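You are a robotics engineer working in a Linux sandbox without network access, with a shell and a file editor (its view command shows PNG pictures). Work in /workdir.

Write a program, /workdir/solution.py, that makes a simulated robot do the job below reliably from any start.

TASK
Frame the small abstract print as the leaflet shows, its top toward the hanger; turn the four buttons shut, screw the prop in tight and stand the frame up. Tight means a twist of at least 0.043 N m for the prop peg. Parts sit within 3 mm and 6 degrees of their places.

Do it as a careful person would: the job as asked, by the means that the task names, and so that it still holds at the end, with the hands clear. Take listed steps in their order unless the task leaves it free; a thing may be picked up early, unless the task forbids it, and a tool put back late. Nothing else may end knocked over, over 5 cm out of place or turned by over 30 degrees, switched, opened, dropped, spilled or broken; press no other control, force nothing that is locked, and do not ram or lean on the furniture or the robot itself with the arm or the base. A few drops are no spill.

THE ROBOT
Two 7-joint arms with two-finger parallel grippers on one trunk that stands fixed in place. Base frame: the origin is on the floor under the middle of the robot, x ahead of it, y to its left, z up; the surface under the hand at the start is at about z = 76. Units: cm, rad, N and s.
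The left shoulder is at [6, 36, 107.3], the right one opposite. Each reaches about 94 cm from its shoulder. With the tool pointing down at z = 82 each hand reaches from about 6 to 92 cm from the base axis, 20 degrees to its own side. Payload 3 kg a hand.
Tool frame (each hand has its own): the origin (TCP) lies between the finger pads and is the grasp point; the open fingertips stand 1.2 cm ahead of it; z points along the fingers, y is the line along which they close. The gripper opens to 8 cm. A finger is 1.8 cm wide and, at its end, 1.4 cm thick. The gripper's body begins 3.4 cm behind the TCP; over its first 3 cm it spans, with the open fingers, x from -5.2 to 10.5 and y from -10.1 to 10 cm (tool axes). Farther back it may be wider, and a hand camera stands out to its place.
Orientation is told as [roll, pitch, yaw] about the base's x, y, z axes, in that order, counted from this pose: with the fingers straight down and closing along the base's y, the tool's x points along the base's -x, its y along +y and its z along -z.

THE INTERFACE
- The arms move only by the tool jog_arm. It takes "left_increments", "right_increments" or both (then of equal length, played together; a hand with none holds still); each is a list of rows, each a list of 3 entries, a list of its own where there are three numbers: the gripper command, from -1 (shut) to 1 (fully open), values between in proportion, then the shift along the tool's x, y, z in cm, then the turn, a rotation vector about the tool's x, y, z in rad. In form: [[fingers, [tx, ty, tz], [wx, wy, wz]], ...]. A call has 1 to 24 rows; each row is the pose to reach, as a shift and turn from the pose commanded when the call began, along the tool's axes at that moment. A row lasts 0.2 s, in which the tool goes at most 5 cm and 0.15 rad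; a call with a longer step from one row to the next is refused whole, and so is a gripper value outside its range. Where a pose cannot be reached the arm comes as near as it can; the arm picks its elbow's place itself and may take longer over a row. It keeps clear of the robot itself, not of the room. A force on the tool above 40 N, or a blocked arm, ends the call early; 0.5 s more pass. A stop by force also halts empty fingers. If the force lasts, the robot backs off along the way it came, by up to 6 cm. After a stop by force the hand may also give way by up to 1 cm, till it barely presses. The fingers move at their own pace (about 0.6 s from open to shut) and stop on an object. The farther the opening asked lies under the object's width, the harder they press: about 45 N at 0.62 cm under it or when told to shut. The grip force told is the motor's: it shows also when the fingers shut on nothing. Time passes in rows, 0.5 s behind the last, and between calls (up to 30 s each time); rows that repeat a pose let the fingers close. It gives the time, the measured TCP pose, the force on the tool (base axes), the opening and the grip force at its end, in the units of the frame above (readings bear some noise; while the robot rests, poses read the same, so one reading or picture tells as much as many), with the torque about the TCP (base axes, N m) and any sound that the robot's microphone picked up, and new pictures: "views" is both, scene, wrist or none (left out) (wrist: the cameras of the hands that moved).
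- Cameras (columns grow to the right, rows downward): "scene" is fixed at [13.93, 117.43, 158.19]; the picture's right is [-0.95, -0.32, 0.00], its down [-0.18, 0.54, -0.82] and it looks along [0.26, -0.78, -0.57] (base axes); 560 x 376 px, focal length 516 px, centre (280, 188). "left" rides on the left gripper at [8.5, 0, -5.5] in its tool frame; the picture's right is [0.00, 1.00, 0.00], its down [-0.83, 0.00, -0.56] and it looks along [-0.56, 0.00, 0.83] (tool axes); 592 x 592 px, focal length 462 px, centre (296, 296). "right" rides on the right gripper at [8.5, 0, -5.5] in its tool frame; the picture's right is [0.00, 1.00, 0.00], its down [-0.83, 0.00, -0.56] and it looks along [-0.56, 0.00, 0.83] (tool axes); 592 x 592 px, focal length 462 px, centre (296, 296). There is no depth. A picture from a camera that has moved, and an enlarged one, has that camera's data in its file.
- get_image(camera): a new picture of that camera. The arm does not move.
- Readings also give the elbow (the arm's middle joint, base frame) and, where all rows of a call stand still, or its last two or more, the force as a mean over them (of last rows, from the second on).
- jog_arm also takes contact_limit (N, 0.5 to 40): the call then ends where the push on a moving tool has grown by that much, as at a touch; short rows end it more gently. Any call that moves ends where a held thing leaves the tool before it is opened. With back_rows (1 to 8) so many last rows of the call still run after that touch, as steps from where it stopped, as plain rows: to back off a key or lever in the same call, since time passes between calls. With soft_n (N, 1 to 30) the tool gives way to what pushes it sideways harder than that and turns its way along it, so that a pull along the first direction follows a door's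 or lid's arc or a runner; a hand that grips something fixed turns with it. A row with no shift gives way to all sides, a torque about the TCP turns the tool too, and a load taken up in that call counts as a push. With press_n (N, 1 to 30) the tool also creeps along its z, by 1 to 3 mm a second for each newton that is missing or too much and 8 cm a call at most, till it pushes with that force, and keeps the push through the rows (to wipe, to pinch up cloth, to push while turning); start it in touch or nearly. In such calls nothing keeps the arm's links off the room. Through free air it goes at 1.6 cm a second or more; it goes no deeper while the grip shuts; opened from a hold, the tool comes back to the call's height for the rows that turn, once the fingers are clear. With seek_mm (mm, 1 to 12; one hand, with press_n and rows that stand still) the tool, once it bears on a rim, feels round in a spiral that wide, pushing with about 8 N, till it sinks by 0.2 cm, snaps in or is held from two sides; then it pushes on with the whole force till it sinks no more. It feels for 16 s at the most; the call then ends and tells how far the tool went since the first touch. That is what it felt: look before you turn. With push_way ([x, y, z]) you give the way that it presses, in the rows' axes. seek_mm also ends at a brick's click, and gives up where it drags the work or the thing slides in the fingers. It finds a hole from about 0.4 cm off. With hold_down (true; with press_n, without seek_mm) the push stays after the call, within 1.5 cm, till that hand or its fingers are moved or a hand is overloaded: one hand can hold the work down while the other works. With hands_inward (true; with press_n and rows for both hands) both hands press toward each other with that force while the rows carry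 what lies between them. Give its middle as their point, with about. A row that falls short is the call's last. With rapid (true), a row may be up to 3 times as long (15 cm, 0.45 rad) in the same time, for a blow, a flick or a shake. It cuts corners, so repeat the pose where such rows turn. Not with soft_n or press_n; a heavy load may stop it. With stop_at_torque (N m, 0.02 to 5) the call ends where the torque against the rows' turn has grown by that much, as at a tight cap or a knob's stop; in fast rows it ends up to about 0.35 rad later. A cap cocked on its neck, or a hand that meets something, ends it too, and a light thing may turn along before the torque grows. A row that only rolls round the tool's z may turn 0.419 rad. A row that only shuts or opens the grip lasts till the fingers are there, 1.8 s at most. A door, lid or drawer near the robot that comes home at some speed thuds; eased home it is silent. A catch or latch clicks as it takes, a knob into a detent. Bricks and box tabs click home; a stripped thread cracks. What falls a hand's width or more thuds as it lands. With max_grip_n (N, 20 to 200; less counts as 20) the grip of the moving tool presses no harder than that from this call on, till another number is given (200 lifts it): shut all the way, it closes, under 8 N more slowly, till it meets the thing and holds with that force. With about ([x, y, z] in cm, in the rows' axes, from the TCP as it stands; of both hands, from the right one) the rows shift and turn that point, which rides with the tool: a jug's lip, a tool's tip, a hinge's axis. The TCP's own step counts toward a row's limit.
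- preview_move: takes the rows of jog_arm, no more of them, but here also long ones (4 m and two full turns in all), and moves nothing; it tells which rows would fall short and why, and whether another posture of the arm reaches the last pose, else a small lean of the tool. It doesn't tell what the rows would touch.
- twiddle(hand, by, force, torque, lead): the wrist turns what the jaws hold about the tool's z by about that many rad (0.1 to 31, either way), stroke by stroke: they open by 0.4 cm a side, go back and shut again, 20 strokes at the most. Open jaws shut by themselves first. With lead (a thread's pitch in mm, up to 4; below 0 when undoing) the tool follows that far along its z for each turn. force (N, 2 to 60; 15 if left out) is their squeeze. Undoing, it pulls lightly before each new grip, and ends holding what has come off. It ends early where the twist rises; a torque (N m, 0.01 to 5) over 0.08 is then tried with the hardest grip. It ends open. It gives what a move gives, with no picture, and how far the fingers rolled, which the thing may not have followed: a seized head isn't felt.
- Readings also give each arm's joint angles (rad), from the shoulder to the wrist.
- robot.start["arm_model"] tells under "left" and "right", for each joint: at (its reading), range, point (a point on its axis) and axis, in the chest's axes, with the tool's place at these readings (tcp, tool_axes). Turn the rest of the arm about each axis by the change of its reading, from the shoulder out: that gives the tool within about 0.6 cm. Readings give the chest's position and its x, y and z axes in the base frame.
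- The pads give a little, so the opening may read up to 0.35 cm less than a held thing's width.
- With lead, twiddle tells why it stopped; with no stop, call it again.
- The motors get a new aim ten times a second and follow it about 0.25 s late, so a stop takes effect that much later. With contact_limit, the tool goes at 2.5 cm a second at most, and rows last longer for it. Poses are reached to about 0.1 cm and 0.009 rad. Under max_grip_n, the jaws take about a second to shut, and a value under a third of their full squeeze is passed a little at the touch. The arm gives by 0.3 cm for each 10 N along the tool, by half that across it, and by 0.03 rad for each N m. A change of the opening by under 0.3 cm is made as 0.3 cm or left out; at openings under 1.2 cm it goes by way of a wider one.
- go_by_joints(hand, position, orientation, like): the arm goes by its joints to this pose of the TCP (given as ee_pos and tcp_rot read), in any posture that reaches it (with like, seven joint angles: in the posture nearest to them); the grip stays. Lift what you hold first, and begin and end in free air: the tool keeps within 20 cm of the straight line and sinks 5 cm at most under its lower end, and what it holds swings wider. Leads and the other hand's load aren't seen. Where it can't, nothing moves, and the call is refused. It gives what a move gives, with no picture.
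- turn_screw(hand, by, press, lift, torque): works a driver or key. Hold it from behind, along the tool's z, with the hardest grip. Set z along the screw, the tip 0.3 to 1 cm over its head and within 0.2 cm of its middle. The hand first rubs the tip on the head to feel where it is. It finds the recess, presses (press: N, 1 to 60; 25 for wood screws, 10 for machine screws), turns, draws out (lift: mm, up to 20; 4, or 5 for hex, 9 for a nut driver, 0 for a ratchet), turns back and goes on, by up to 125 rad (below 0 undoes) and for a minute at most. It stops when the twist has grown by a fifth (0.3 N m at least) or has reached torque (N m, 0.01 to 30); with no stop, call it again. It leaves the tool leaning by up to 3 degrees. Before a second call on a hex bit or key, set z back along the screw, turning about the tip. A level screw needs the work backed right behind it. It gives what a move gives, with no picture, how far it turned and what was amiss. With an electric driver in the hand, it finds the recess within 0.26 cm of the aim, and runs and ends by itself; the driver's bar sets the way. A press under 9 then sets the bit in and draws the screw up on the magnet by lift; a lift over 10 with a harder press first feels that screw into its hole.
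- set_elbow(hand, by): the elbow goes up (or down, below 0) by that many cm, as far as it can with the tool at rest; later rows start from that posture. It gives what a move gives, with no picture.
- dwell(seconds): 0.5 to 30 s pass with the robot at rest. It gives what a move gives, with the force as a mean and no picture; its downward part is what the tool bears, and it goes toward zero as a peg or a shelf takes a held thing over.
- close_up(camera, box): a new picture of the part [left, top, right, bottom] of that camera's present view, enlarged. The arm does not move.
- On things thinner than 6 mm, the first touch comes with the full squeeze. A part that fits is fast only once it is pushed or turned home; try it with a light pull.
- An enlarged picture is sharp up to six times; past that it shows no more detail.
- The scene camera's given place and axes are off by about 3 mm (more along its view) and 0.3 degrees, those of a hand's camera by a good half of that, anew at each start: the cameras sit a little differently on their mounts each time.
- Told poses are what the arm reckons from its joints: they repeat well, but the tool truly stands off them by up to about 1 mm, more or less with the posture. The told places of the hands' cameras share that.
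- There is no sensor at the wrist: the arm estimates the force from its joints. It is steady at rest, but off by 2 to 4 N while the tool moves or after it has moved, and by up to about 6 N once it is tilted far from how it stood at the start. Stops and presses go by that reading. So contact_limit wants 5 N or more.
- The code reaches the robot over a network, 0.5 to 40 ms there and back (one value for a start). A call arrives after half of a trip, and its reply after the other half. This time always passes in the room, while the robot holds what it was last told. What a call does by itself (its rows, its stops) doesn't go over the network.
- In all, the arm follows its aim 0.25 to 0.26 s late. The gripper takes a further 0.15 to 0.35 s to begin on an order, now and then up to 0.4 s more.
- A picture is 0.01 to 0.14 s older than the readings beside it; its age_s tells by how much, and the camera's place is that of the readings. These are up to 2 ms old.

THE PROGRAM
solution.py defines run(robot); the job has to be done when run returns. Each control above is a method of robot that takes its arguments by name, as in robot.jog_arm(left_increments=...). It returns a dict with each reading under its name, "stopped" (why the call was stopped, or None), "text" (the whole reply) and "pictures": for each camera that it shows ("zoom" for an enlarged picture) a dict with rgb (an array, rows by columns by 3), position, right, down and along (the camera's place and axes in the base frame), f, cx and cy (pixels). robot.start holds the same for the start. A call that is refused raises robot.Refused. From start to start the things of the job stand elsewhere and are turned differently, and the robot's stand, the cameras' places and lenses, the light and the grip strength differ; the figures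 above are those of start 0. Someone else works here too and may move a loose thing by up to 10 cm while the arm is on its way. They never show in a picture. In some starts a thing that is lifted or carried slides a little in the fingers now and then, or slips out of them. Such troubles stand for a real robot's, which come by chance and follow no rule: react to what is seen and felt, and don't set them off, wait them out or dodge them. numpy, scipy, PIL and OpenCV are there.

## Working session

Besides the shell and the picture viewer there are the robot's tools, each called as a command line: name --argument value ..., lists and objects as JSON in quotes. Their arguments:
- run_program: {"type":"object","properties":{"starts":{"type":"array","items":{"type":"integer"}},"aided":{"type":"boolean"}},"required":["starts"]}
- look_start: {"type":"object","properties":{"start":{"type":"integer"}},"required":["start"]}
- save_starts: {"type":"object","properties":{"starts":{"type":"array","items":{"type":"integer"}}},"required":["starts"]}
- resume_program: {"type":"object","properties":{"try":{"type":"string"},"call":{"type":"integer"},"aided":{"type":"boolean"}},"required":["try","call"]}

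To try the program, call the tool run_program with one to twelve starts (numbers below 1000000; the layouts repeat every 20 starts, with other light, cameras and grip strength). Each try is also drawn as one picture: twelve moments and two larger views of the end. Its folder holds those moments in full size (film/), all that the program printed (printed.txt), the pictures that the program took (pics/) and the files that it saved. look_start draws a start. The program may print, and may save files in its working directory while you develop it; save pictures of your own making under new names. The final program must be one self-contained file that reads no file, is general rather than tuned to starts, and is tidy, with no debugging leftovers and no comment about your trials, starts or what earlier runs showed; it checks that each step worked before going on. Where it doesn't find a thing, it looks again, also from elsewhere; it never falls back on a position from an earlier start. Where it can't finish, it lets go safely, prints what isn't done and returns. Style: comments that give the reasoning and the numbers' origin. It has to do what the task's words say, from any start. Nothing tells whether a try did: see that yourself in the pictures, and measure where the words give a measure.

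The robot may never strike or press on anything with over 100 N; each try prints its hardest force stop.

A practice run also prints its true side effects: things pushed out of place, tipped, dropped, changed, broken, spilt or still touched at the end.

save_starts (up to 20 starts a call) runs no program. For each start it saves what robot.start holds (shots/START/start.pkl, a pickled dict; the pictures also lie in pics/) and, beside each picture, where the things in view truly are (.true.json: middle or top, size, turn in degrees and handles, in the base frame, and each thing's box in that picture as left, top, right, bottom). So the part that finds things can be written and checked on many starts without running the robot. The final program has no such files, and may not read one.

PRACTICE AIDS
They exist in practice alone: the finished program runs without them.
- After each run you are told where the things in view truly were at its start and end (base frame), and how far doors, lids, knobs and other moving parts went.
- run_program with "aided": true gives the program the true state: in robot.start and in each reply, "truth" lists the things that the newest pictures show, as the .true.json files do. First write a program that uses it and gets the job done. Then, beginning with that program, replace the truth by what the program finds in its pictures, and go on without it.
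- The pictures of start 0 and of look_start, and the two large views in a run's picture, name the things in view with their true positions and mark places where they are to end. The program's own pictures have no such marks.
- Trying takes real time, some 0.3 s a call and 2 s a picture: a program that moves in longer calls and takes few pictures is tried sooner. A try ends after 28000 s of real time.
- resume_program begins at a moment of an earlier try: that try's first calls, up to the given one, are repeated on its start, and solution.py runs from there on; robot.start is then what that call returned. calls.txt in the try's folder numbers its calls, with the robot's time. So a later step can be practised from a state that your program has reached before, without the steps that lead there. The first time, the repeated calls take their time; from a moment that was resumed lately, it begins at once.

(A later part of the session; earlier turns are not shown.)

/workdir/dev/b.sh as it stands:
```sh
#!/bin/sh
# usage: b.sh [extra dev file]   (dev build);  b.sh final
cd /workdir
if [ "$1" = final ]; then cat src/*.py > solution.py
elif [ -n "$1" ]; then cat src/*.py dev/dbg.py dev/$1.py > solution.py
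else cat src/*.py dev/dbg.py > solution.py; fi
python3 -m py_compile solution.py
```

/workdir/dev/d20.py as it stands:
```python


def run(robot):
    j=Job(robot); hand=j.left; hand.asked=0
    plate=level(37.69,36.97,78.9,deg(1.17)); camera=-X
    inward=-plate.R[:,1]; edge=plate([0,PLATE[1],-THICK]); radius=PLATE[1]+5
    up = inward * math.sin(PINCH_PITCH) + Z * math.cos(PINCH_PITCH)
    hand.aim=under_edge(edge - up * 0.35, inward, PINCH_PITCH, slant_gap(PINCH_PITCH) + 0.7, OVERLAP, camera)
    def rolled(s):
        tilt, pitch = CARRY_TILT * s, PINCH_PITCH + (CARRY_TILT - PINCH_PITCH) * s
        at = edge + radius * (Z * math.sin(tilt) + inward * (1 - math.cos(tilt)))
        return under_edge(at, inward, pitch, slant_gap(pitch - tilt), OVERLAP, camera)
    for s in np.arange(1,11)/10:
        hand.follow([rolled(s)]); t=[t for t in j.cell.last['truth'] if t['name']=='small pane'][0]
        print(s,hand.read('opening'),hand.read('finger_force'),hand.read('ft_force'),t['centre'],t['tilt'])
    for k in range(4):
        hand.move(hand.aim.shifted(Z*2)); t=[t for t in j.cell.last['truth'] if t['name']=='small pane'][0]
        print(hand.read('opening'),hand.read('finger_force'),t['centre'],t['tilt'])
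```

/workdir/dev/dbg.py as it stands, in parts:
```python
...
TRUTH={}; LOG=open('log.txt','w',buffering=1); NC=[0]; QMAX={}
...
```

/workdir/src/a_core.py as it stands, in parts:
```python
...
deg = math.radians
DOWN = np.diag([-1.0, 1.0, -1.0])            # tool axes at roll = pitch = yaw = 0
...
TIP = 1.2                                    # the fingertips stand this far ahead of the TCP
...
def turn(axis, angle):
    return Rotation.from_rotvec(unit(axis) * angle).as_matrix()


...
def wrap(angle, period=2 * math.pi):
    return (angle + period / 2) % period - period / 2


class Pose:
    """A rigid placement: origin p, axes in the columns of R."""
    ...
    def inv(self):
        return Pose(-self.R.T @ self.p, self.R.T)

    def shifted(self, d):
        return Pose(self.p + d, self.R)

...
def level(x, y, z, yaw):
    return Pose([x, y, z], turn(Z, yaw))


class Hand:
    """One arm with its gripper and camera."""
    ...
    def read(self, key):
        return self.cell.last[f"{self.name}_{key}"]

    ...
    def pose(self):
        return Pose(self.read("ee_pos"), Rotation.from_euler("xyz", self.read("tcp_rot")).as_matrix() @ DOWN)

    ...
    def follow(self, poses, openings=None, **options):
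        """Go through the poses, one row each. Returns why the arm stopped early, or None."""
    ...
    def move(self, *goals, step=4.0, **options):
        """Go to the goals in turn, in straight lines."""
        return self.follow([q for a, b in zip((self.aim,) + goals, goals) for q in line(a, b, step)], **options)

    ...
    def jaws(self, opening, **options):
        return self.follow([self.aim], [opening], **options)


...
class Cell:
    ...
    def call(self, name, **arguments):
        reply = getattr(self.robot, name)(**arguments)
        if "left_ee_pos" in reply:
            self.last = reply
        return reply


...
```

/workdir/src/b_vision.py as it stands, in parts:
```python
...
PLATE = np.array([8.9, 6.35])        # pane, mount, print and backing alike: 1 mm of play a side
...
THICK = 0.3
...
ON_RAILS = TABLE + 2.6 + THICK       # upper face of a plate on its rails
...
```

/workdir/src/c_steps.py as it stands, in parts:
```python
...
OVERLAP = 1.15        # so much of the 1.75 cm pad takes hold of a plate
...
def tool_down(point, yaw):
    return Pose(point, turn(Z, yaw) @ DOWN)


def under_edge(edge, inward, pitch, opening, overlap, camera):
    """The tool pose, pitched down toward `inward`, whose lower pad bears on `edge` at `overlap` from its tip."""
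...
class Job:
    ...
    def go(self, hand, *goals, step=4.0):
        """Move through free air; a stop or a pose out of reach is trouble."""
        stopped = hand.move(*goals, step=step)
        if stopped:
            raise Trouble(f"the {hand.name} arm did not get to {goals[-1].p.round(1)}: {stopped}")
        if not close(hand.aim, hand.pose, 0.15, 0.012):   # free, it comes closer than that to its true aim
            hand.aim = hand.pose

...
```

resume_program --try "028_start4" --call 60 --aided true

```text
start 4: the program ran to its end; ended at 116 s after 14 calls; force stops 0; side effects: fr pane is still touched; picture: runs/029_start4/film.png
truly, at the start (base frame, cm): small photo frame middle [38.6, 1.2, 77.1], turned -89.0 degrees; small pane middle [37.7, 37.0, 78.7], turned -89.0 degrees; window mount middle [37.9, 21.0, 78.7], turned -89.0 degrees; small abstract print middle [37.3, -18.6, 78.8], turned -89.0 degrees; small backing board middle [37.7, -34.5, 79.3], turned 92.0 degrees; prop peg middle [50.1, -26.3, 80.8], turned -88.0 degrees; sand abstract print middle [70.6, -23.3, 76.0], its own corners [[56.4, -11.9, 76.0], [55.2, -32.9, 76.0], [84.8, -34.7, 76.0], [86.1, -13.7, 76.0]], 100% lying open; kitten print middle [70.8, -23.2, 76.1], its own corners [[56.6, -11.9, 76.1], [55.5, -32.9, 76.1], [85.1, -34.4, 76.1], [86.2, -13.5, 76.1]], 100% lying open; rust abstract print middle [71.1, -23.1, 76.1], its own corners [[56.7, -11.9, 76.1], [55.7, -32.9, 76.1], [85.4, -34.2, 76.1], [86.4, -13.2, 76.1]], 100% lying open; checked cloth middle [59.8, -38.2, 76.6], its own corners [[66.4, -42.8, 76.5], [68.1, -45.6, 76.3], [68.6, -45.0, 76.1], [60.2, -37.1, 77.0]], 26% lying open; spray bottle trigger middle [52.4, 43.6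, 98.5], turned to -0.0 degrees (shut 0.0, open 20.0); framing leaflet middle [75.0, 6.8, 88.4], turned -90.0 degrees; spray bottle middle [53.0, 40.0, 89.5], turned -80.0 degrees; upper left turn button middle [43.0, 8.4, 78.6], turned to 0.0 degrees (shut 0.0, open 180.0); marker cap middle [62.5, 28.0, 76.9], turned -108.0 degrees; dry-wipe marker middle [57.6, 29.6, 76.9], turned -108.0 degrees
truly, at the end (base frame, cm): small photo frame middle [50.6, 1.3, 77.1], turned 90.0 degrees; small pane middle [37.7, 35.5, 90.1], turned -89.0 degrees; window mount middle [37.9, 21.0, 78.7], turned -89.0 degrees; small abstract print middle [37.3, -18.6, 78.8], turned -89.0 degrees; small backing board middle [37.7, -34.5, 79.3], turned 92.0 degrees; prop peg middle [50.1, -26.3, 80.8], turned -88.0 degrees; spray bottle middle [53.0, 40.0, 89.5], turned -80.0 degrees; pane board middle [37.8, 29.0, 77.3], turned -89.0 degrees; dry-wipe marker middle [57.6, 29.6, 76.9], turned -108.0 degrees; marker cap middle [62.5, 28.0, 76.9], turned -108.0 degrees; tumbler middle [68.0, 31.0, 80.6], turned -90.0 degrees; left table drawer middle [44.7, 14.0, 67.1], slid to 0.0 (shut 0.0, open 34.0); print board middle [40.0, -26.5, 77.7], turned -89.0 degrees; desk lamp middle [76.6, 37.5, 98.8], turned -78.0 degrees
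truly, parts that move: spray bottle trigger turns from 0 (shut) to 20 (open) degrees: -0 at the start, -0 to -0 on the way, -0 at the end; upper left turn button turns from 0 (shut) to 180 (open) degrees: 0 at the start, 0 to 0 on the way, 0 at the end; upper right turn button turns from 0 (shut) to 180 (open) degrees: 0 at the start, 0 to 0 on the way, 0 at the end; lower left turn button turns from 0 (shut) to 180 (open) degrees: 0 at the start, 0 to 0 on the way, 0 at the end; lower right turn button turns from 0 (shut) to 180 (open) degrees: -0 at the start, -0 to -0 on the way, 0 at the end; left table drawer slides from 0 (shut) to 340 (open) mm: 0 at the start, 0 to 0 on the way, 0 at the end
0.1 1.63 32.8 [-0.8, -3.0, 3.8] [37.7, 36.8, 79.2] 5
0.2 1.34 32.3 [-1.7, -3.1, 3.5] [37.7, 36.7, 79.5] 10
0.3 1.15 33.0 [-1.1, -3.9, 2.6] [37.7, 36.6, 79.9] 13
0.4 0.93 33.1 [-2.6, -3.8, 1.1] [37.7, 36.6, 80.2] 18
0.5 0.77 33.2 [-1.0, -4.6, 0.3] [37.7, 36.4, 80.5] 22
0.6 0.64 33.4 [0.2, -4.8, 0.0] [37.7, 36.3, 80.9] 26
0.7 0.51 33.0 [-2.0, -4.2, -0.3] [37.7, 36.1, 81.2] 30
0.8 0.38 32.4 [-2.4, -4.6, 0.1] [37.7, 36.0, 81.5] 34
0.9 0.29 33.5 [-1.3, -3.2, -0.6] [37.7, 35.7, 81.8] 39
1.0 0.26 32.6 [-1.3, -2.6, -3.2] [37.7, 35.5, 82.1] 42
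0.26 33.1 [37.7, 35.5, 84.1] 42
0.26 33.0 [37.7, 35.5, 86.1] 42
0.26 33.0 [37.7, 35.5, 88.2] 42
0.26 33.0 [37.7, 35.5, 90.1] 42
```

```bash
cd /workdir; python3 - <<'E'
s=open('dev/d20.py').read()
i=s.index('    for s in np.arange(1,11)/10:')
s=s[:i]+'''    for part in PARTS:
        hand.follow([rolled(s) for s in part]); t=[t for t in j.cell.last['truth'] if t['name']=='small pane'][0]
        print(part[-1],hand.read('opening'),hand.read('finger_force'),hand.read('ft_force'),t['centre'],t['tilt'],j.cell.last['stopped'])
'''
open('dev/d21.py','w').write(s+'PARTS=[np.arange(1,11)/10]\n')
open('dev/d22.py','w').write(s+'PARTS=[(np.arange(1,25)/24)**1.3]\n')
E
dev/b.sh d21
```

```text
(no output)
```

resume_program --try "028_start4" --call 60 --aided true

```text
start 4: the program ran to its end; ended at 109 s after 1 calls; force stops 0; side effects: none; picture: runs/030_start4/film.png
truly, at the start (base frame, cm): small photo frame middle [38.6, 1.2, 77.1], turned -89.0 degrees; small pane middle [37.7, 37.0, 78.7], turned -89.0 degrees; window mount middle [37.9, 21.0, 78.7], turned -89.0 degrees; small abstract print middle [37.3, -18.6, 78.8], turned -89.0 degrees; small backing board middle [37.7, -34.5, 79.3], turned 92.0 degrees; prop peg middle [50.1, -26.3, 80.8], turned -88.0 degrees; sand abstract print middle [70.6, -23.3, 76.0], its own corners [[56.4, -11.9, 76.0], [55.2, -32.9, 76.0], [84.8, -34.7, 76.0], [86.1, -13.7, 76.0]], 100% lying open; kitten print middle [70.8, -23.2, 76.1], its own corners [[56.6, -11.9, 76.1], [55.5, -32.9, 76.1], [85.1, -34.4, 76.1], [86.2, -13.5, 76.1]], 100% lying open; rust abstract print middle [71.1, -23.1, 76.1], its own corners [[56.7, -11.9, 76.1], [55.7, -32.9, 76.1], [85.4, -34.2, 76.1], [86.4,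 -13.2, 76.1]], 100% lying open; checked cloth middle [59.8, -38.2, 76.6], its own corners [[66.4, -42.8, 76.5], [68.1, -45.6, 76.3], [68.6, -45.0, 76.1], [60.2, -37.1, 77.0]], 26% lying open; spray bottle trigger middle [52.4, 43.6, 98.5], turned to -0.0 degrees (shut 0.0, open 20.0); framing leaflet middle [75.0, 6.8, 88.4], turned -90.0 degrees; spray bottle middle [53.0, 40.0, 89.5], turned -80.0 degrees; upper left turn button middle [43.0, 8.4, 78.6], turned to 0.0 degrees (shut 0.0, open 180.0); marker cap middle [62.5, 28.0, 76.9], turned -108.0 degrees; dry-wipe marker middle [57.6, 29.6, 76.9], turned -108.0 degrees
truly, at the end (base frame, cm): small photo frame middle [50.6, 1.3, 77.1], turned 90.0 degrees; small pane middle [37.7, 33.2, 78.7], turned -88.0 degrees; window mount middle [37.9, 21.0, 78.9], turned -89.0 degrees; small abstract print middle [37.3, -18.6, 78.8], turned -89.0 degrees; small backing board middle [37.7, -34.5, 79.3], turned 92.0 degrees; prop peg middle [50.1, -26.3, 80.8], turned -88.0 degrees; pane board middle [37.8, 29.0, 77.3], turned -89.0 degrees; spray bottle middle [53.0, 40.0, 89.5], turned -80.0 degrees; tumbler middle [68.0, 31.0, 80.6], turned -90.0 degrees; left table drawer middle [44.7, 14.0, 67.1], slid to 0.0 (shut 0.0, open 34.0); print board middle [40.0, -26.5, 77.7], turned -89.0 degrees; desk lamp middle [76.6, 37.5, 98.8], turned -78.0 degrees
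truly, parts that move: spray bottle trigger turns from 0 (shut) to 20 (open) degrees: -0 at the start, -0 to -0 on the way, -0 at the end; upper left turn button turns from 0 (shut) to 180 (open) degrees: 0 at the start, 0 to 0 on the way, 0 at the end; left table drawer slides from 0 (shut) to 340 (open) mm: 0 at the start, 0 to 0 on the way, 0 at the end
1.0 0.0 24.6 [-2.3, -1.6, -2.1] [37.7, 33.2, 78.7] 0 None
```

```bash
cd /workdir; dev/b.sh d22
```

```text
(no output)
```

resume_program --try "028_start4" --call 60 --aided true

```text
start 4: the program ran to its end; ended at 112 s after 1 calls; force stops 0; side effects: fr pane is still touched; picture: runs/031_start4/film.png
truly, at the start (base frame, cm): small photo frame middle [38.6, 1.2, 77.1], turned -89.0 degrees; small pane middle [37.7, 37.0, 78.7], turned -89.0 degrees; window mount middle [37.9, 21.0, 78.7], turned -89.0 degrees; small abstract print middle [37.3, -18.6, 78.8], turned -89.0 degrees; small backing board middle [37.7, -34.5, 79.3], turned 92.0 degrees; prop peg middle [50.1, -26.3, 80.8], turned -88.0 degrees; sand abstract print middle [70.6, -23.3, 76.0], its own corners [[56.4, -11.9, 76.0], [55.2, -32.9, 76.0], [84.8, -34.7, 76.0], [86.1, -13.7, 76.0]], 100% lying open; kitten print middle [70.8, -23.2, 76.1], its own corners [[56.6, -11.9, 76.1], [55.5, -32.9, 76.1], [85.1, -34.4, 76.1], [86.2, -13.5, 76.1]], 100% lying open; rust abstract print middle [71.1, -23.1, 76.1], its own corners [[56.7, -11.9, 76.1], [55.7, -32.9, 76.1], [85.4, -34.2, 76.1], [86.4, -13.2, 76.1]], 100% lying open; checked cloth middle [59.8, -38.2, 76.6], its own corners [[66.4, -42.8, 76.5], [68.1, -45.6, 76.3], [68.6, -45.0, 76.1], [60.2, -37.1, 77.0]], 26% lying open; spray bottle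 trigger middle [52.4, 43.6, 98.5], turned to -0.0 degrees (shut 0.0, open 20.0); framing leaflet middle [75.0, 6.8, 88.4], turned -90.0 degrees; spray bottle middle [53.0, 40.0, 89.5], turned -80.0 degrees; upper left turn button middle [43.0, 8.4, 78.6], turned to 0.0 degrees (shut 0.0, open 180.0); marker cap middle [62.5, 28.0, 76.9], turned -108.0 degrees; dry-wipe marker middle [57.6, 29.6, 76.9], turned -108.0 degrees
truly, at the end (base frame, cm): small photo frame middle [50.6, 1.3, 77.1], turned 90.0 degrees; small pane middle [37.7, 35.5, 82.1], turned -89.0 degrees; window mount middle [37.9, 21.0, 78.7], turned -89.0 degrees; small abstract print middle [37.3, -18.6, 78.8], turned -89.0 degrees; small backing board middle [37.7, -34.5, 79.3], turned 92.0 degrees; prop peg middle [50.1, -26.3, 80.8], turned -88.0 degrees; pane board middle [37.8, 29.0, 77.3], turned -89.0 degrees; spray bottle middle [53.0, 40.0, 89.5], turned -80.0 degrees; tumbler middle [68.0, 31.0, 80.6], turned -90.0 degrees; left table drawer middle [44.7, 14.0, 67.1], slid to 0.0 (shut 0.0, open 34.0); print board middle [40.0, -26.5, 77.7], turned -89.0 degrees; desk lamp middle [76.6, 37.5, 98.8], turned -78.0 degrees
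truly, parts that move: spray bottle trigger turns from 0 (shut) to 20 (open) degrees: -0 at the start, -0 to -0 on the way, -0 at the end; upper left turn button turns from 0 (shut) to 180 (open) degrees: 0 at the start, 0 to 0 on the way, 0 at the end; left table drawer slides from 0 (shut) to 340 (open) mm: 0 at the start, 0 to 0 on the way, 0 at the end
1.0 0.26 32.8 [-2.0, -2.6, -1.8] [37.7, 35.5, 82.1] 42 None
```

```bash
cd /workdir; grep -nE '^(9[6-9]|10[0-9]|11[0-9]) |T print' runs/027_start0/log.txt | cut -d: -f2- | cut -c1-170 | head -40
```

```text
      T print [45.9, -6.7, 78.7] -89.0 0 [78.6, 78.9]
      T printB [48.5, -14.7, 77.6] -89.0 0 [76.0, 79.2]
96 l jog feel<settle [54.39 13.16 78.84] F [ 2.1 -1.3  0.7] w 7.6 q [0.8, 0.5, -0.3, 2.2, 0.3, 0.4, 0.2] stopped in row 15 (left hand): the force on the tool changed by a
97 l jog settle<put_mount [54.38 13.24 88.82] F [ 1.4 -0.4 -0.8] w 7.6 q [0.8, 0.3, -0.4, 2.3, 0.2, 0.6, 0.3] 
98 r jog park<put_print [ 35.23 -36.2  116.55] F [ 1.1 -1.3  0. ] w 8.0 q [0.0, -0.7, -0.0, 2.4, -0.0, 1.6, -0.0] 
99 r go_ park<put_print [ 34.98 -36.04 116.66] F [ 0.5 -0.6  1. ] w 8.0 q [0.0, -0.7, -0.0, 2.4, 0.0, 1.6, 0.0] 
100 l jog look_down<measure [ 48.08  -0.62 104.15] F [ 2.4 -0.8 -1.6] w 7.6 q [0.8, 0.3, -0.2, 1.8, 0.5, 1.5, 0.3] 
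101 pic left look_down<measure<measure_plate
102 l jog pinch_up<pick_by_edge [45.8  -1.34 95.25] F [ 0.8 -0.5 -0.3] w 2.98 q [0.8, 0.1, -0.1, 2.2, 0.0, 0.8, -0.8] 
103 l jog pinch_up<pick_by_edge [45.82  0.3  81.78] F [ 0.7 -0.9  0.4] w 2.98 q [-0.0, 0.5, 0.8, 2.3, 1.1, 0.1, -3.6] 
104 l jog pinch_up<pick_by_edge [45.84 -1.41 79.25] F [1.3 0.  1. ] w 2.98 q [-0.1, 0.7, 0.8, 2.3, 0.9, -0.0, -3.5] 
      T print [46.1, -8.4, 78.7] -90.0 0 [78.6, 78.9]
105 l jog pinch_up<pick_by_edge [46.02 -1.26 79.78] F [ 2.7  0.1 15. ] w 0.0 q [-0.1, 0.7, 0.8, 2.3, 1.0, -0.0, -3.5] 
106 l jog pinch_up<pick_by_edge [45.94 -3.36 86.32] F [ 2.2 -1.  -1.2] w 0.0 q [-0.5, 0.9, 1.2, 2.4, 0.6, -0.1, -3.4] 
107 l jog pinch_up<pick_by_edge [45.85 -3.4  91.27] F [ 2.6  0.  -2. ] w 0.0 q [-0.6, 0.8, 1.3, 2.5, 0.6, -0.0, -3.3] 
108 l jog pick_by_edge<put_print [45.8  -3.35 96.29] F [ 0.6 -0.4 -1. ] w 3.0 q [0.5, 0.2, 0.3, 2.2, -0.1, 0.8, -0.7] 
109 l jog look_down<measure [ 48.39  -0.83 104.19] F [ 0.1  0.3 -0.3] w 3.0 q [0.4, 0.3, 0.2, 1.8, 0.4, 1.4, 0.4] 
110 pic left look_down<measure<measure_plate
111 l jog find<measure [ 33.16  -6.73 120.76] F [ 1.5  0.  -0.2] w 7.98 q [0.6, -0.1, 0.3, 1.8, 0.2, 1.6, 0.9] 
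112 pic left find<measure<measure_plate
113 l jog look_down<measure [ 48.18  -2.61 104.21] F [ 0.9 -2.6 -0.1] w 7.98 q [0.4, 0.3, 0.2, 1.8, 0.4, 1.5, 0.4] 
114 pic left look_down<measure<measure_plate
115 l jog pinch_up<pick_by_edge [45.92 -3.05 95.24] F [ 2.8 -0.5 -1.7] w 3.0 q [0.5, 0.2, 0.3, 2.2, -0.1, 0.8, -0.7] 
116 l jog pinch_up<pick_by_edge [45.95 -1.46 81.83] F [ 3.  -1.5 -0.5] w 3.0 q [-0.2, 0.7, 0.9, 2.4, 0.6, -0.0, -3.2] 
117 l jog pinch_up<pick_by_edge [46.04 -3.07 79.28] F [ 0.7  0.7 -0.5] w 3.0 q [-0.1, 0.7, 0.8, 2.3, 0.6, -0.1, -3.2] 
      T print [46.0, -8.8, 78.9] -91.0 3 [78.4, 79.4]
118 l jog pinch_up<pick_by_edge [46.17 -3.08 79.73] F [0.8 0.5 8.5] w 1.66 q [-0.1, 0.8, 0.9, 2.3, 0.5, -0.1, -3.2] 
      T print [45.9, -10.0, 82.0] -90.0 42 [77.7, 86.4]
119 l jog pinch_up<pick_by_edge [45.98 -5.12 86.37] F [ 0.1 -0.7 -1. ] w 0.21 q [-0.4, 0.9, 1.2, 2.4, 0.5, -0.1, -3.2] 
      T print [45.9, -10.0, 86.9] -90.0 42 [82.6, 91.3]
      T print [46.0, -9.9, 94.6] -89.0 131 [87.1, 102.1]
      T print [45.8, 30.4, 94.5] -89.0 138 [90.1, 98.9]
      T print [58.4, 11.7, 87.7] -89.0 138 [83.3, 92.1]
      T print [58.4, 11.9, 82.9] -89.0 138 [78.5, 87.3]
      T print [58.3, 11.6, 81.9] -90.0 138 [77.5, 86.3]
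      T print [58.3, 11.7, 81.7] -90.0 141 [77.5, 85.8]
      T print [58.3, 12.9, 78.4] -90.0 173 [77.5, 79.3]
      T print [58.3, 12.9, 77.7] -90.0 180 [77.6, 77.9]
      T print [45.4, 13.0, 77.7] -89.0 180 [77.5, 77.8]
      T print [44.5, 11.8, 77.7] -81.0 180 [77.5, 77.8]
```

```bash
cd /workdir; cat > dev/d23.py <<'E'


def tr(j,name):
    return [t for t in j.cell.last['truth'] if t['name']==name][0] if any(t['name']==name for t in j.cell.last['truth']) else TRUTH[name]
def tp(j,name):
    t=tr(j,name); return level(*t['centre'][:2],ON_RAILS,wrap(deg(t['yaw']+90),math.pi))
def trial(j,name,camera,home,pd,off,mode,ov=OVERLAP):
    hand=j.left; plate=tp(j,name); pitch=deg(pd)
    inward=-plate.R[:,1]; edge=plate([0,PLATE[1],-THICK])
    up = inward * math.sin(pitch) + Z * math.cos(pitch)
    gap=ov*math.tan(pitch)+THICK/math.cos(pitch); hand.asked=gap+0.7
    start=under_edge(edge - up * (0.35-off), inward, pitch, hand.asked, ov, camera); back=-start.R[:,2]
    if camera @ X > 0 and hand.aim.R[0,0]<0.3: j.go(hand, tool_down(start.p + Z * 16, -math.pi / 2))
    j.go(hand, start.shifted(back * 3 + Z * 4), start.shifted(back * 3))
    hand.follow([start.shifted(back * d) for d in (2, 1.2, 0.6, 0.2, 0)])
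    z0=hand.pose.p-start.p
    if mode=='step': hand.jaws(gap); hand.jaws(gap-0.4)
    if mode=='ramp': hand.follow([start]*12,np.linspace(gap+0.7,gap-1.2,12))
    elif mode=='pos': hand.jaws(gap-0.7)
    elif mode=='light': hand.jaws(0,max_grip_n=20)
    else: hand.jaws(0,max_grip_n=200)
    t=tr(j,name); d=plate.inv()(t['centre'])
    print('%d %+.2f %s ov%.2f: e%s w%.2f/%.2f g%.0f Fz%.0f moved %.1f t%d'%(pd,off,mode,ov,z0,hand.read('opening'),gap,hand.read('finger_force'),hand.read('ft_force')[2],d[1],t['tilt']))
    hand.jaws(gap+0.7,max_grip_n=200); hand.move(start.shifted(back*3),start.shifted(back*3+Z*4))
    now=tp(j,name); d=(home.p-now.p)*[1,1,0]
    if np.linalg.norm(d)>0.7:
        g=Pose(now.p+Z*(TIP+0.1)-inward*2,turn(np.cross(Z,inward),deg(80)-pitch)@start.R); hand.asked=0
        j.go(hand,g.shifted(Z*4),g.shifted(Z*1)); hand.move(g.shifted(-Z*0.2),step=0.4); hand.move(g.shifted(d-Z*0.2),step=0.5); hand.move(hand.aim.shifted(Z*5))
def run(robot):
    j=Job(robot); name='small abstract print'; j.cell.call('get_image',camera='left'); home=tp(j,name)
    for pd in (57,66):
        for mode in ('hard','step','ramp','light'):
            for off in (-0.15,0,0.15):
                trial(j,name,X,home,pd,off,mode)
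E
dev/b.sh d23
```

```text
(no output)
```

resume_program --try "027_start0" --call 101 --aided true

```text
start 0: the program ran to its end; ended at 496 s after 218 calls; force stops 2, the hardest at 46 N; side effects: none; picture: runs/032_start0/film.png
truly, at the start (base frame, cm): small photo frame middle [51.3, 15.6, 77.1], turned 83.0 degrees; small pane middle [48.0, 50.0, 78.7], turned -90.0 degrees; window mount middle [48.0, 34.0, 78.7], turned -90.0 degrees; small abstract print middle [45.9, -6.7, 78.7], turned -89.0 degrees; small backing board middle [46.1, -22.7, 79.2], turned 91.0 degrees; prop peg middle [58.8, -14.5, 80.7], turned -89.0 degrees; spray bottle trigger middle [62.4, 58.6, 98.5], turned to -0.0 degrees (shut 0.0, open 20.0); spray bottle middle [63.0, 55.0, 89.5], turned -80.0 degrees; lower right turn button middle [56.1, 22.3, 78.6], turned to 0.0 degrees (shut 0.0, open 180.0); checked cloth middle [69.9, -23.2, 76.6], its own corners [[76.4, -27.8, 76.5], [78.1, -30.6, 76.3], [78.7, -30.0, 76.1], [70.2, -22.1, 77.0]], 26% lying open; dry-wipe marker middle [67.6, 44.6, 76.9], turned -108.0 degrees; sand abstract print middle [80.7, -8.3, 76.0], its own corners [[66.5, 3.1, 76.0], [65.2, -17.9, 76.0], [94.9, -19.6, 76.0], [96.1, 1.3, 76.0]], 100% lying open; kitten print middle [80.9, -8.1, 76.1], its own corners [[66.6, 3.1, 76.1], [65.5, -17.9, 76.1], [95.1, -19.4, 76.1], [96.2, 1.6, 76.1]], 100% lying open; rust abstract print middle [81.1, -8.0, 76.1], its own corners [[66.7, 3.1, 76.1], [65.7, -17.9, 76.1], [95.4, -19.2, 76.1], [96.4, 1.8, 76.1]], 100% lying open; pane board middle [48.0, 42.0, 77.3], turned -90.0 degrees; marker cap middle [72.5, 43.0, 76.9], turned -108.0 degrees
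truly, at the end (base frame, cm): small photo frame middle [58.2, 11.6, 77.1], turned 91.0 degrees; small pane middle [58.3, 11.5, 77.1], turned -89.0 degrees; window mount middle [58.2, 11.5, 77.4], turned -89.0 degrees; small abstract print middle [45.9, -6.8, 78.7], turned -108.0 degrees; small backing board middle [46.0, -23.8, 79.2], turned 82.0 degrees; prop peg middle [58.8, -14.6, 80.7], turned -89.0 degrees; upper left turn button middle [53.9, 4.3, 78.6], turned to 0.0 degrees (shut 0.0, open 180.0); print board middle [48.6, -14.7, 77.6], turned -89.0 degrees; lower left turn button middle [64.4, 4.5, 78.6], turned to 0.0 degrees (shut 0.0, open 180.0); upper right turn button middle [51.6, 18.6, 78.6], turned to 0.0 degrees (shut 0.0, open 180.0); lower right turn button middle [62.1, 18.8, 78.6], turned to 0.0 degrees (shut 0.0, open 180.0); right table drawer middle [54.7, -28.3, 67.1], slid to 0.0 (shut 0.0, open 34.0); checked cloth middle [69.9, -23.2, 76.6], its own corners [[76.4, -27.8, 76.5], [78.1, -30.6, 76.3], [78.7, -30.0, 76.1], [70.2, -22.1, 77.0]], 26% lying open; sand abstract print middle [80.7, -8.3, 76.0], its own corners [[66.5, 3.1, 76.0], [65.2, -17.9, 76.0], [94.9, -19.6, 76.0], [96.1, 1.3, 76.0]], 100% lying open; kitten print middle [80.9, -8.1, 76.1], its own corners [[66.6, 3.1, 76.1], [65.5, -17.9, 76.1], [95.1, -19.4, 76.1], [96.2, 1.6, 76.1]], 100% lying open; rust abstract print middle [81.1, -8.0, 76.1], its own corners [[66.7, 3.1, 76.1], [65.7, -17.9, 76.1], [95.4, -19.2, 76.1], [96.4, 1.8, 76.1]], 100% lying open
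truly, parts that move: spray bottle trigger turns from 0 (shut) to 20 (open) degrees: -0 at the start, -0 to -0 on the way, -0 at the end; lower right turn button turns from 0 (shut) to 180 (open) degrees: 0 at the start, 0 to 0 on the way, 0 at the end; upper right turn button turns from 0 (shut) to 180 (open) degrees: 0 at the start, 0 to 0 on the way, 0 at the end; left table drawer slides from 0 (shut) to 340 (open) mm: 0 at the start, 0 to 0 on the way, 0 at the end; upper left turn button turns from 0 (shut) to 180 (open) degrees: 0 at the start, 0 to 0 on the way, 0 at the end; lower left turn button turns from 0 (shut) to 180 (open) degrees: 0 at the start, 0 to 0 on the way, 0 at the end; right table drawer slides from 0 (shut) to 340 (open) mm: 0 at the start, 0 to 0 on the way, 0 at the end
32 g0 Fz27 moved -0.9 t0
63 SHORT left [47.1  0.4 85.7] [46.8  0.5 84.1] 
69 SHORT left [46.8 -1.4 79.3] [47.1 -1.1 79.9] 
70 SHORT left [46.8 -1.4 79.3] [47.1 -1.3 80. ] 
57 +0.00 ramp ov1.15: e[0.22 0.27 0.66] w1.09/2.32 g0 Fz27 moved -1.0 t0
72 SHORT left [47.1  0.2 85.8] [46.9  0.3 84.2] 
78 SHORT left [46.8 -1.5 79.4] [46.9 -1.3 80. ] 
79 SHORT left [46.8 -1.5 79.4] [47.  -1.5 80. ] 
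57 +0.15 ramp ov1.15: e[0.11 0.18 0.61] w1.09/2.32 g0 Fz26 moved -1.2 t0
81 SHORT left [47.1  0.1 85.9] [47.   0.4 84.4] 
87 SHORT left [46.9 -1.5 79.2] [47.1 -1.3 80. ] 
88 STOP ['trial'] stopped in row 1 (left hand): the force on the tool passed its limit at 46 N (th
57 -0.15 light ov1.15: e[0.23 0.19 0.78] w0.00/2.32 g0 Fz-1 moved -1.4 t1
96 SHORT left [47.2 -1.3 79.3] [47.5 -1.1 79.9] 
57 +0.00 light ov1.15: e[0.27 0.24 0.67] w0.00/2.32 g26 Fz16 moved -1.3 t4
99 SHORT left [47.6  0.3 85.8] [47.5  0.4 84.8] 
105 SHORT left [47.2 -1.6 79.4] [47.5 -1.3 79.9] 
57 +0.15 light ov1.15: e[0.28 0.23 0.57] w0.00/2.32 g26 Fz15 moved -1.4 t3
108 SHORT left [47.6  0.  85.9] [47.4  0.  85.2] 
115 SHORT left [46.9 -1.8 79.3] [47.2 -1.9 79.8] 
66 -0.15 hard ov1.15: e[-0.01  0.05 -0.03] w2.44/3.32 g45 Fz12 moved -0.3 t3
117 SHORT left [47.2 -0.6 86. ] [46.9 -0.7 85.5] 
120 SHORT left [47.2 -2.5 79.3] [47.3 -2.6 79.9] 
66 +0.00 hard ov1.15: e[ 0.04 -0.02 -0.  ] w0.00/3.32 g31 Fz12 moved -2.2 t0
122 SHORT left [47.5 -1.3 86.1] [47.3 -1.2 85.4] 
129 SHORT left [47.2 -2.2 79.4] [47.5 -2.1 79.9] 
66 +0.15 hard ov1.15: e[ 0.07 -0.1   0.02] w0.00/3.32 g35 Fz10 moved -1.6 t22
131 SHORT left [47.5 -1.  86.1] [47.3 -1.1 85.5] 
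140 STOP ['trial'] stopped in row 1 (left hand): the force on the tool passed its limit at 46 N (th
66 -0.15 step ov1.15: e[ 0.01 -0.05  0.05] w0.61/3.32 g0 Fz0 moved -1.7 t0
66 +0.00 step ov1.15: e[-0.06  0.    0.04] w0.00/3.32 g34 Fz8 moved -2.3 t0
66 +0.15 step ov1.15: e[-0.07  0.06  0.1 ] w0.00/3.32 g35 Fz3 moved -2.8 t1
66 -0.15 ramp ov1.15: e[ 0.06 -0.04  0.01] w2.29/3.32 g2 Fz5 moved -0.4 t0
66 +0.00 ramp ov1.15: e[ 0.03  0.   -0.02] w2.33/3.32 g9 Fz4 moved -0.5 t0
66 +0.15 ramp ov1.15: e[-0.03 -0.02  0.05] w2.16/3.32 g0 Fz4 moved -0.8 t0
66 -0.15 light ov1.15: e[-0.01  0.08  0.05] w1.24/3.32 g18 Fz8 moved -0.9 t0
195 SHORT left [47.5 -2.  79.3] [47.7 -1.9 80. ] 
196 SHORT left [47.9 -0.9 86. ] [47.7 -1.1 85.3] 
66 +0.00 light ov1.15: e[ 0.05  0.05 -0.05] w1.55/3.32 g17 Fz10 moved -0.8 t0
66 +0.15 light ov1.15: e[ 0.03  0.   -0.02] w1.47/3.32 g16 Fz8 moved -1.1 t0
```

```bash
cd /workdir; head -14 runs/032_start0/printed.txt | cut -c1-150; grep -n 'T print ' runs/032_start0/log.txt | head -20
```

```text
57 -0.15 hard ov1.15: e[-0.06 -0.01 -0.03] w1.83/2.32 g45 Fz8 moved -0.1 t2
10 SHORT left [46.1 -1.6 79.3] [46.2 -1.6 79.9] 
57 +0.00 hard ov1.15: e[0.1  0.15 0.56] w0.00/2.32 g35 Fz17 moved -1.5 t0
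12 SHORT left [46.1  0.  85.8] [46.   0.2 85. ] 
19 SHORT left [46.  -1.5 79.4] [46.1 -1.6 80. ] 
57 +0.15 hard ov1.15: e[0.15 0.14 0.48] w0.00/2.32 g35 Fz15 moved -1.7 t0
21 SHORT left [46.   0.1 85.9] [46.   0.2 85.2] 
27 SHORT left [46.1 -1.2 79.2] [46.2 -1.  79.8] 
57 -0.15 step ov1.15: e[0.12 0.22 0.57] w0.00/2.32 g35 Fz17 moved -1.5 t0
32 SHORT left [46.1  0.5 85.7] [46.   0.5 84.9] 
38 SHORT left [46.1 -1.3 79.3] [46.2 -1.1 79.8] 
57 +0.00 step ov1.15: e[0.12 0.18 0.49] w0.00/2.32 g35 Fz14 moved -0.5 t30
43 SHORT left [46.2  0.3 85.8] [46.1  0.4 85.1] 
49 SHORT left [47.2 -1.6 79.4] [47.4 -1.5 80. ] 
4:      T print [45.9, -6.7, 78.7] -89.0 0 [78.6, 78.9]
12:      T print [46.0, -6.8, 78.9] -90.0 2 [78.5, 79.3]
14:      T print [46.1, -7.0, 78.7] -90.0 0 [78.6, 78.9]
22:      T print [46.0, -8.5, 78.7] -91.0 0 [78.6, 78.9]
30:      T print [46.0, -6.9, 78.7] -91.0 0 [78.6, 78.9]
35:      T print [45.8, -8.5, 78.7] -92.0 0 [78.6, 78.9]
43:      T print [45.9, -6.9, 78.7] -92.0 0 [78.6, 78.9]
45:      T print [45.9, -6.7, 78.7] -92.0 0 [78.6, 78.9]
57:      T print [45.7, -8.2, 78.7] -94.0 0 [78.6, 78.9]
64:      T print [45.9, -6.9, 78.7] -93.0 0 [78.6, 78.9]
66:      T print [45.8, -6.7, 78.7] -93.0 0 [78.6, 78.9]
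75:      T print [45.8, -7.1, 78.7] -93.0 0 [78.6, 78.9]
77:      T print [45.2, -7.2, 81.7] -100.0 30 [78.2, 85.2]
79:      T print [44.7, -8.1, 78.7] -103.0 0 [78.6, 78.9]
85:      T print [46.0, -6.8, 78.7] -103.0 0 [78.6, 78.9]
94:      T print [45.8, -7.1, 78.7] -103.0 0 [78.6, 78.9]
96:      T print [45.8, -7.3, 78.7] -103.0 0 [78.6, 78.9]
98:      T print [45.4, -8.6, 78.7] -100.0 0 [78.6, 78.9]
105:      T print [45.9, -6.9, 78.7] -100.0 0 [78.6, 78.9]
107:      T print [45.9, -6.7, 78.7] -100.0 0 [78.6, 78.9]
```

```bash
cd /workdir; sed -n 8,32p runs/032_start0/log.txt | cut -c1-150; grep -n -i 'commanded' runs/032_start0/printed.txt | head -3
```

```text
1 pic left 
2 l jog trial [45.82 -1.2  95.17] F [ 0.4 -0.9 -0.7] w 2.98 q [0.8, 0.1, -0.1, 2.2, 0.0, 0.8, -0.8] 
3 l jog trial [45.71  0.42 81.71] F [-0.6 -1.3 -2. ] w 2.98 q [-0.0, 0.5, 0.8, 2.3, 1.1, 0.1, -3.6] 
4 l jog trial [45.74 -1.18 79.16] F [ 0.9  0.5 -1.6] w 2.98 q [-0.1, 0.7, 0.8, 2.3, 1.0, -0.0, -3.6] 
      T print [46.0, -6.8, 78.9] -90.0 2 [78.5, 79.3]
5 l jog trial [45.87 -1.28 79.65] F [0.2 0.  7.6] w 1.83 q [-0.1, 0.7, 0.9, 2.3, 1.0, -0.0, -3.6] 
      T print [46.1, -7.0, 78.7] -90.0 0 [78.6, 78.9]
6 l jog trial [45.87 -1.26 79.63] F [ 0.2 -1.3  0.1] w 2.98 q [-0.1, 0.7, 0.9, 2.3, 1.0, -0.0, -3.6] 
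7 l jog trial [45.76  0.52 85.6 ] F [ 1.8 -1.5 -2.7] w 2.98 q [-0.2, 0.5, 1.0, 2.4, 0.8, 0.1, -3.3] 
8 l jog trial [46.05 -0.08 81.85] F [ 0.9 -2.3 -1. ] w 2.98 q [-0.2, 0.6, 0.9, 2.4, 0.7, 0.0, -3.3] 
      T frame [58.2, 12.9, 77.1] 90.0 0 [76.0, 78.3]
      T pane [58.2, 12.9, 77.1] -90.0 0 [77.0, 77.3]
      T mount [58.1, 12.9, 77.4] -90.0 0 [77.3, 77.6]
9 l jog trial [46.2  -1.45 79.83] F [ 1.1  3.7 11.2] w 2.98 q [-0.1, 0.7, 0.8, 2.4, 0.6, -0.0, -3.2] 
      T print [46.0, -8.5, 78.7] -91.0 0 [78.6, 78.9]
10 l jog trial [46.18 -1.56 79.93] F [-1.6  0.9 16.7] w 0.0 q [-0.1, 0.7, 0.8, 2.4, 0.6, -0.0, -3.2] 
   SHORT []
11 l jog trial [46.18 -1.52 79.93] F [ 1.5 -0.6 -1. ] w 3.0 q [-0.1, 0.7, 0.8, 2.4, 0.6, -0.0, -3.2] 
12 l jog trial [46.01  0.16 85.05] F [ 0.7 -0.6 -0.4] w 3.0 q [-0.3, 0.6, 1.0, 2.4, 0.6, 0.1, -3.2] 
   SHORT []
13 l jog trial [46.   -6.64 81.29] F [ 0.8 -0.1  0.9] w 0.0 q [0.6, 0.5, 0.2, 2.2, 0.1, 0.4, -2.4] 
14 l jog trial [45.99 -6.63 80.31] F [0.6 1.  5.6] w 0.0 q [0.6, 0.5, 0.2, 2.2, 0.1, 0.3, -2.4] 
      T print [46.0, -6.9, 78.7] -91.0 0 [78.6, 78.9]
15 l jog trial [45.98 -4.85 80.32] F [ 2.7 -4.   4.8] w 0.0 q [0.5, 0.5, 0.2, 2.2, 0.1, 0.3, -2.5] 
16 l jog trial [45.87 -4.77 85.05] F [ 2.3 -1.8 -0.3] w 0.0 q [0.5, 0.4, 0.2, 2.2, 0.1, 0.4, -2.5] 
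```

```bash
cd /workdir; python3 - <<'E'
s=open('dev/d23.py').read()
s=s.replace("edge=plate([0,PLATE[1],-THICK])","edge=plate([-2,PLATE[1],-THICK])")
i=s.index("    hand.jaws(gap+0.7,max_grip_n=200)")
s=s[:i]+'''    hand.aim=start; j.cell.call('jog_arm',left_increments=hand.rows([start],[gap+0.7]),max_grip_n=200); hand.asked=gap+0.7
    hand.move(start.shifted(back*3),start.shifted(back*3+Z*4))
    now=tp(j,name); d=(home.p-now.p)*[1,1,0]
    if np.linalg.norm(d)>0.6 or abs(now.yaw-home.yaw)>deg(1.5):
        G=Pose([-2,0,TIP],turn(Z,-math.pi/2)@DOWN); g=now*G; hand.asked=8
        j.go(hand,g.shifted(Z*10),g.shifted(Z*1)); hand.move(g.shifted(-Z*0.2),step=0.4); hand.move((home*G).shifted(-Z*0.2),step=0.3); hand.move(hand.aim.shifted(Z*10))
def _f(self, poses, openings=None, **options):
    openings = [self.asked] * len(poses) if openings is None else openings
    for i in range(0, len(poses), 24):
        rows = self.rows(poses[i:i + 24], openings[i:i + 24])
        stopped = self.cell.call("jog_arm", **{f"{self.name}_increments": rows}, **options)["stopped"]
        self.aim, self.asked = poses[i + len(rows) - 1], openings[i + len(rows) - 1]
        if stopped: self.aim=self.pose; return stopped
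Hand.follow=_f
def run(robot):
    j=Job(robot); name='small abstract print'; j.cell.call('get_image',camera='left'); home=tp(j,name)
    for pd in (57,64):
        for mode in ('hard','ramp','light'):
            for off in (-0.35,-0.18,0,0.15):
                trial(j,name,X,home,pd,off,mode)
'''
s=s.replace("np.linspace(gap+0.7,gap-1.2,12))","np.linspace(gap+0.7,gap-1.2,12)); hand.jaws(0)")
open('dev/d23.py','w').write(s)
E
dev/b.sh d23
```

```text
(no output)
```

resume_program --try "027_start0" --call 101 --aided true

```text
start 0: the program ran to its end; ended at 699 s after 239 calls; force stops 5, the hardest at 45 N; side effects: none; picture: runs/033_start0/film.png
truly, at the start (base frame, cm): small photo frame middle [51.3, 15.6, 77.1], turned 83.0 degrees; small pane middle [48.0, 50.0, 78.7], turned -90.0 degrees; window mount middle [48.0, 34.0, 78.7], turned -90.0 degrees; small abstract print middle [45.9, -6.7, 78.7], turned -89.0 degrees; small backing board middle [46.1, -22.7, 79.2], turned 91.0 degrees; prop peg middle [58.8, -14.5, 80.7], turned -89.0 degrees; spray bottle trigger middle [62.4, 58.6, 98.5], turned to -0.0 degrees (shut 0.0, open 20.0); spray bottle middle [63.0, 55.0, 89.5], turned -80.0 degrees; lower right turn button middle [56.1, 22.3, 78.6], turned to 0.0 degrees (shut 0.0, open 180.0); checked cloth middle [69.9, -23.2, 76.6], its own corners [[76.4, -27.8, 76.5], [78.1, -30.6, 76.3], [78.7, -30.0, 76.1], [70.2, -22.1, 77.0]], 26% lying open; dry-wipe marker middle [67.6, 44.6, 76.9], turned -108.0 degrees; sand abstract print middle [80.7, -8.3, 76.0], its own corners [[66.5, 3.1, 76.0], [65.2, -17.9, 76.0], [94.9, -19.6, 76.0], [96.1, 1.3, 76.0]], 100% lying open; kitten print middle [80.9, -8.1, 76.1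], its own corners [[66.6, 3.1, 76.1], [65.5, -17.9, 76.1], [95.1, -19.4, 76.1], [96.2, 1.6, 76.1]], 100% lying open; rust abstract print middle [81.1, -8.0, 76.1], its own corners [[66.7, 3.1, 76.1], [65.7, -17.9, 76.1], [95.4, -19.2, 76.1], [96.4, 1.8, 76.1]], 100% lying open; pane board middle [48.0, 42.0, 77.3], turned -90.0 degrees; marker cap middle [72.5, 43.0, 76.9], turned -108.0 degrees
truly, at the end (base frame, cm): small photo frame middle [58.0, 13.1, 77.1], turned 89.0 degrees; small pane middle [58.0, 13.1, 77.1], turned -91.0 degrees; window mount middle [57.9, 13.1, 77.4], turned -91.0 degrees; small abstract print middle [45.9, -6.9, 78.7], turned -89.0 degrees; small backing board middle [46.2, -22.9, 79.2], turned 91.0 degrees; prop peg middle [58.9, -14.7, 80.7], turned -89.0 degrees; print board middle [48.6, -14.8, 77.6], turned -89.0 degrees; upper left turn button middle [53.4, 6.0, 78.6], turned to 0.0 degrees (shut 0.0, open 180.0); lower left turn button middle [63.9, 5.8, 78.6], turned to 0.0 degrees (shut 0.0, open 180.0); upper right turn button middle [51.6, 20.4, 78.6], turned to 0.0 degrees (shut 0.0, open 180.0); right table drawer middle [54.7, -28.3, 67.1], slid to 0.0 (shut 0.0, open 34.0); checked cloth middle [69.9, -23.2, 76.6], its own corners [[76.4, -27.8, 76.5], [78.1, -30.6, 76.3], [78.7, -30.0, 76.1], [70.2, -22.1, 77.0]], 26% lying open; lower right turn button middle [62.1, 20.3, 78.6], turned to 0.0 degrees (shut 0.0, open 180.0); sand abstract print middle [80.7, -8.3, 76.0], its own corners [[66.5, 3.1, 76.0], [65.2, -17.9, 76.0], [94.9, -19.6, 76.0], [96.1, 1.3, 76.0]], 100% lying open; kitten print middle [80.9, -8.1, 76.1], its own corners [[66.6, 3.1, 76.1], [65.5, -17.9, 76.1], [95.1, -19.4, 76.1], [96.2, 1.6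, 76.1]], 100% lying open; rust abstract print middle [81.1, -8.0, 76.1], its own corners [[66.7, 3.1, 76.1], [65.7, -17.9, 76.1], [95.4, -19.2, 76.1], [96.4, 1.8, 76.1]], 100% lying open
truly, parts that move: spray bottle trigger turns from 0 (shut) to 20 (open) degrees: -0 at the start, -0 to -0 on the way, -0 at the end; lower right turn button turns from 0 (shut) to 180 (open) degrees: 0 at the start, 0 to 0 on the way, 0 at the end; upper left turn button turns from 0 (shut) to 180 (open) degrees: 0 at the start, 0 to 0 on the way, 0 at the end; lower left turn button turns from 0 (shut) to 180 (open) degrees: 0 at the start, 0 to 0 on the way, 0 at the end; upper right turn button turns from 0 (shut) to 180 (open) degrees: 0 at the start, 0 to 0 on the way, 0 at the end; right table drawer slides from 0 (shut) to 340 (open) mm: 0 at the start, 0 to 0 on the way, 0 at the end; left table drawer slides from 0 (shut) to 340 (open) mm: 0 at the start, 0 to 0 on the way, 0 at the end
5 STOP ['_f', 'trial'] stopped in row 1 (left hand): the force on the tool passed its limit at 40 N (th
57 -0.35 hard ov1.15: e[-0.04 -0.03  0.03] w1.60/2.32 g0 Fz-0 moved -0.6 t0
57 -0.18 hard ov1.15: e[-0.06 -0.04 -0.01] w1.83/2.32 g45 Fz8 moved -0.1 t2
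57 +0.00 hard ov1.15: e[-0.03 -0.06 -0.  ] w1.78/2.32 g46 Fz9 moved -0.3 t3
57 +0.15 hard ov1.15: e[ 0.01 -0.04 -0.02] w1.70/2.32 g44 Fz8 moved -0.4 t3
57 -0.35 ramp ov1.15: e[ 0.01 -0.06  0.04] w1.11/2.32 g45 Fz9 moved -0.5 t0
57 -0.18 ramp ov1.15: e[0.03 0.01 0.02] w0.00/2.32 g32 Fz21 moved -1.2 t0
57 +0.00 ramp ov1.15: e[ 0.   -0.08 -0.03] w0.00/2.32 g35 Fz13 moved -1.7 t0
57 +0.15 ramp ov1.15: e[-0.02 -0.1  -0.02] w1.09/2.32 g45 Fz5 moved -1.0 t1
57 -0.35 light ov1.15: e[-0.   -0.04  0.02] w1.95/2.32 g16 Fz6 moved 0.1 t0
57 -0.18 light ov1.15: e[-0.    0.01  0.05] w1.87/2.32 g17 Fz6 moved -0.1 t0
57 +0.00 light ov1.15: e[ 0.05  0.09 -0.04] w1.89/2.32 g16 Fz4 moved -0.2 t0
57 +0.15 light ov1.15: e[-0.02  0.01  0.01] w1.30/2.32 g19 Fz4 moved -0.8 t0
64 -0.35 hard ov1.15: e[-0.05 -0.02  0.06] w2.29/3.04 g45 Fz11 moved -0.1 t3
64 -0.18 hard ov1.15: e[-0.07 -0.07 -0.  ] w2.25/3.04 g45 Fz11 moved -0.2 t3
64 +0.00 hard ov1.15: e[ 0.03  0.05 -0.02] w2.16/3.04 g46 Fz11 moved -0.4 t4
149 STOP ['_f', 'trial'] stopped in row 1 (left hand): the force on the tool passed its limit at 40 N (th
64 +0.15 hard ov1.15: e[-0.09 -0.02 -0.03] w1.13/3.04 g0 Fz-0 moved -2.1 t0
64 -0.35 ramp ov1.15: e[ 0.   -0.05  0.06] w0.00/3.04 g35 Fz17 moved -1.5 t0
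64 -0.18 ramp ov1.15: e[ 0.03 -0.01  0.05] w0.00/3.04 g33 Fz14 moved -1.8 t0
182 STOP ['_f', 'trial'] stopped in row 1 (left hand): the force on the tool passed its limit at 45 N (th
64 +0.00 ramp ov1.15: e[ 0.02 -0.01  0.01] w1.41/3.04 g0 Fz-2 moved -1.9 t0
193 STOP ['_f', 'trial'] stopped in row 1 (left hand): the force on the tool passed its limit at 40 N (th
64 +0.15 ramp ov1.15: e[-0.02 -0.01 -0.01] w0.27/3.04 g0 Fz2 moved -2.2 t0
64 -0.35 light ov1.15: e[ 0.04 -0.05  0.07] w1.85/3.04 g17 Fz8 moved -0.3 t0
64 -0.18 light ov1.15: e[0.03 0.01 0.02] w1.70/3.04 g17 Fz8 moved -0.5 t0
64 +0.00 light ov1.15: e[ 0.07 -0.05  0.02] w1.60/3.04 g16 Fz7 moved -0.8 t0
233 STOP ['_f', 'trial'] stopped in row 1 (left hand): the force on the tool passed its limit at 40 N (th
64 +0.15 light ov1.15: e[-0.04 -0.05  0.09] w0.61/3.04 g0 Fz-2 moved -2.0 t0
```

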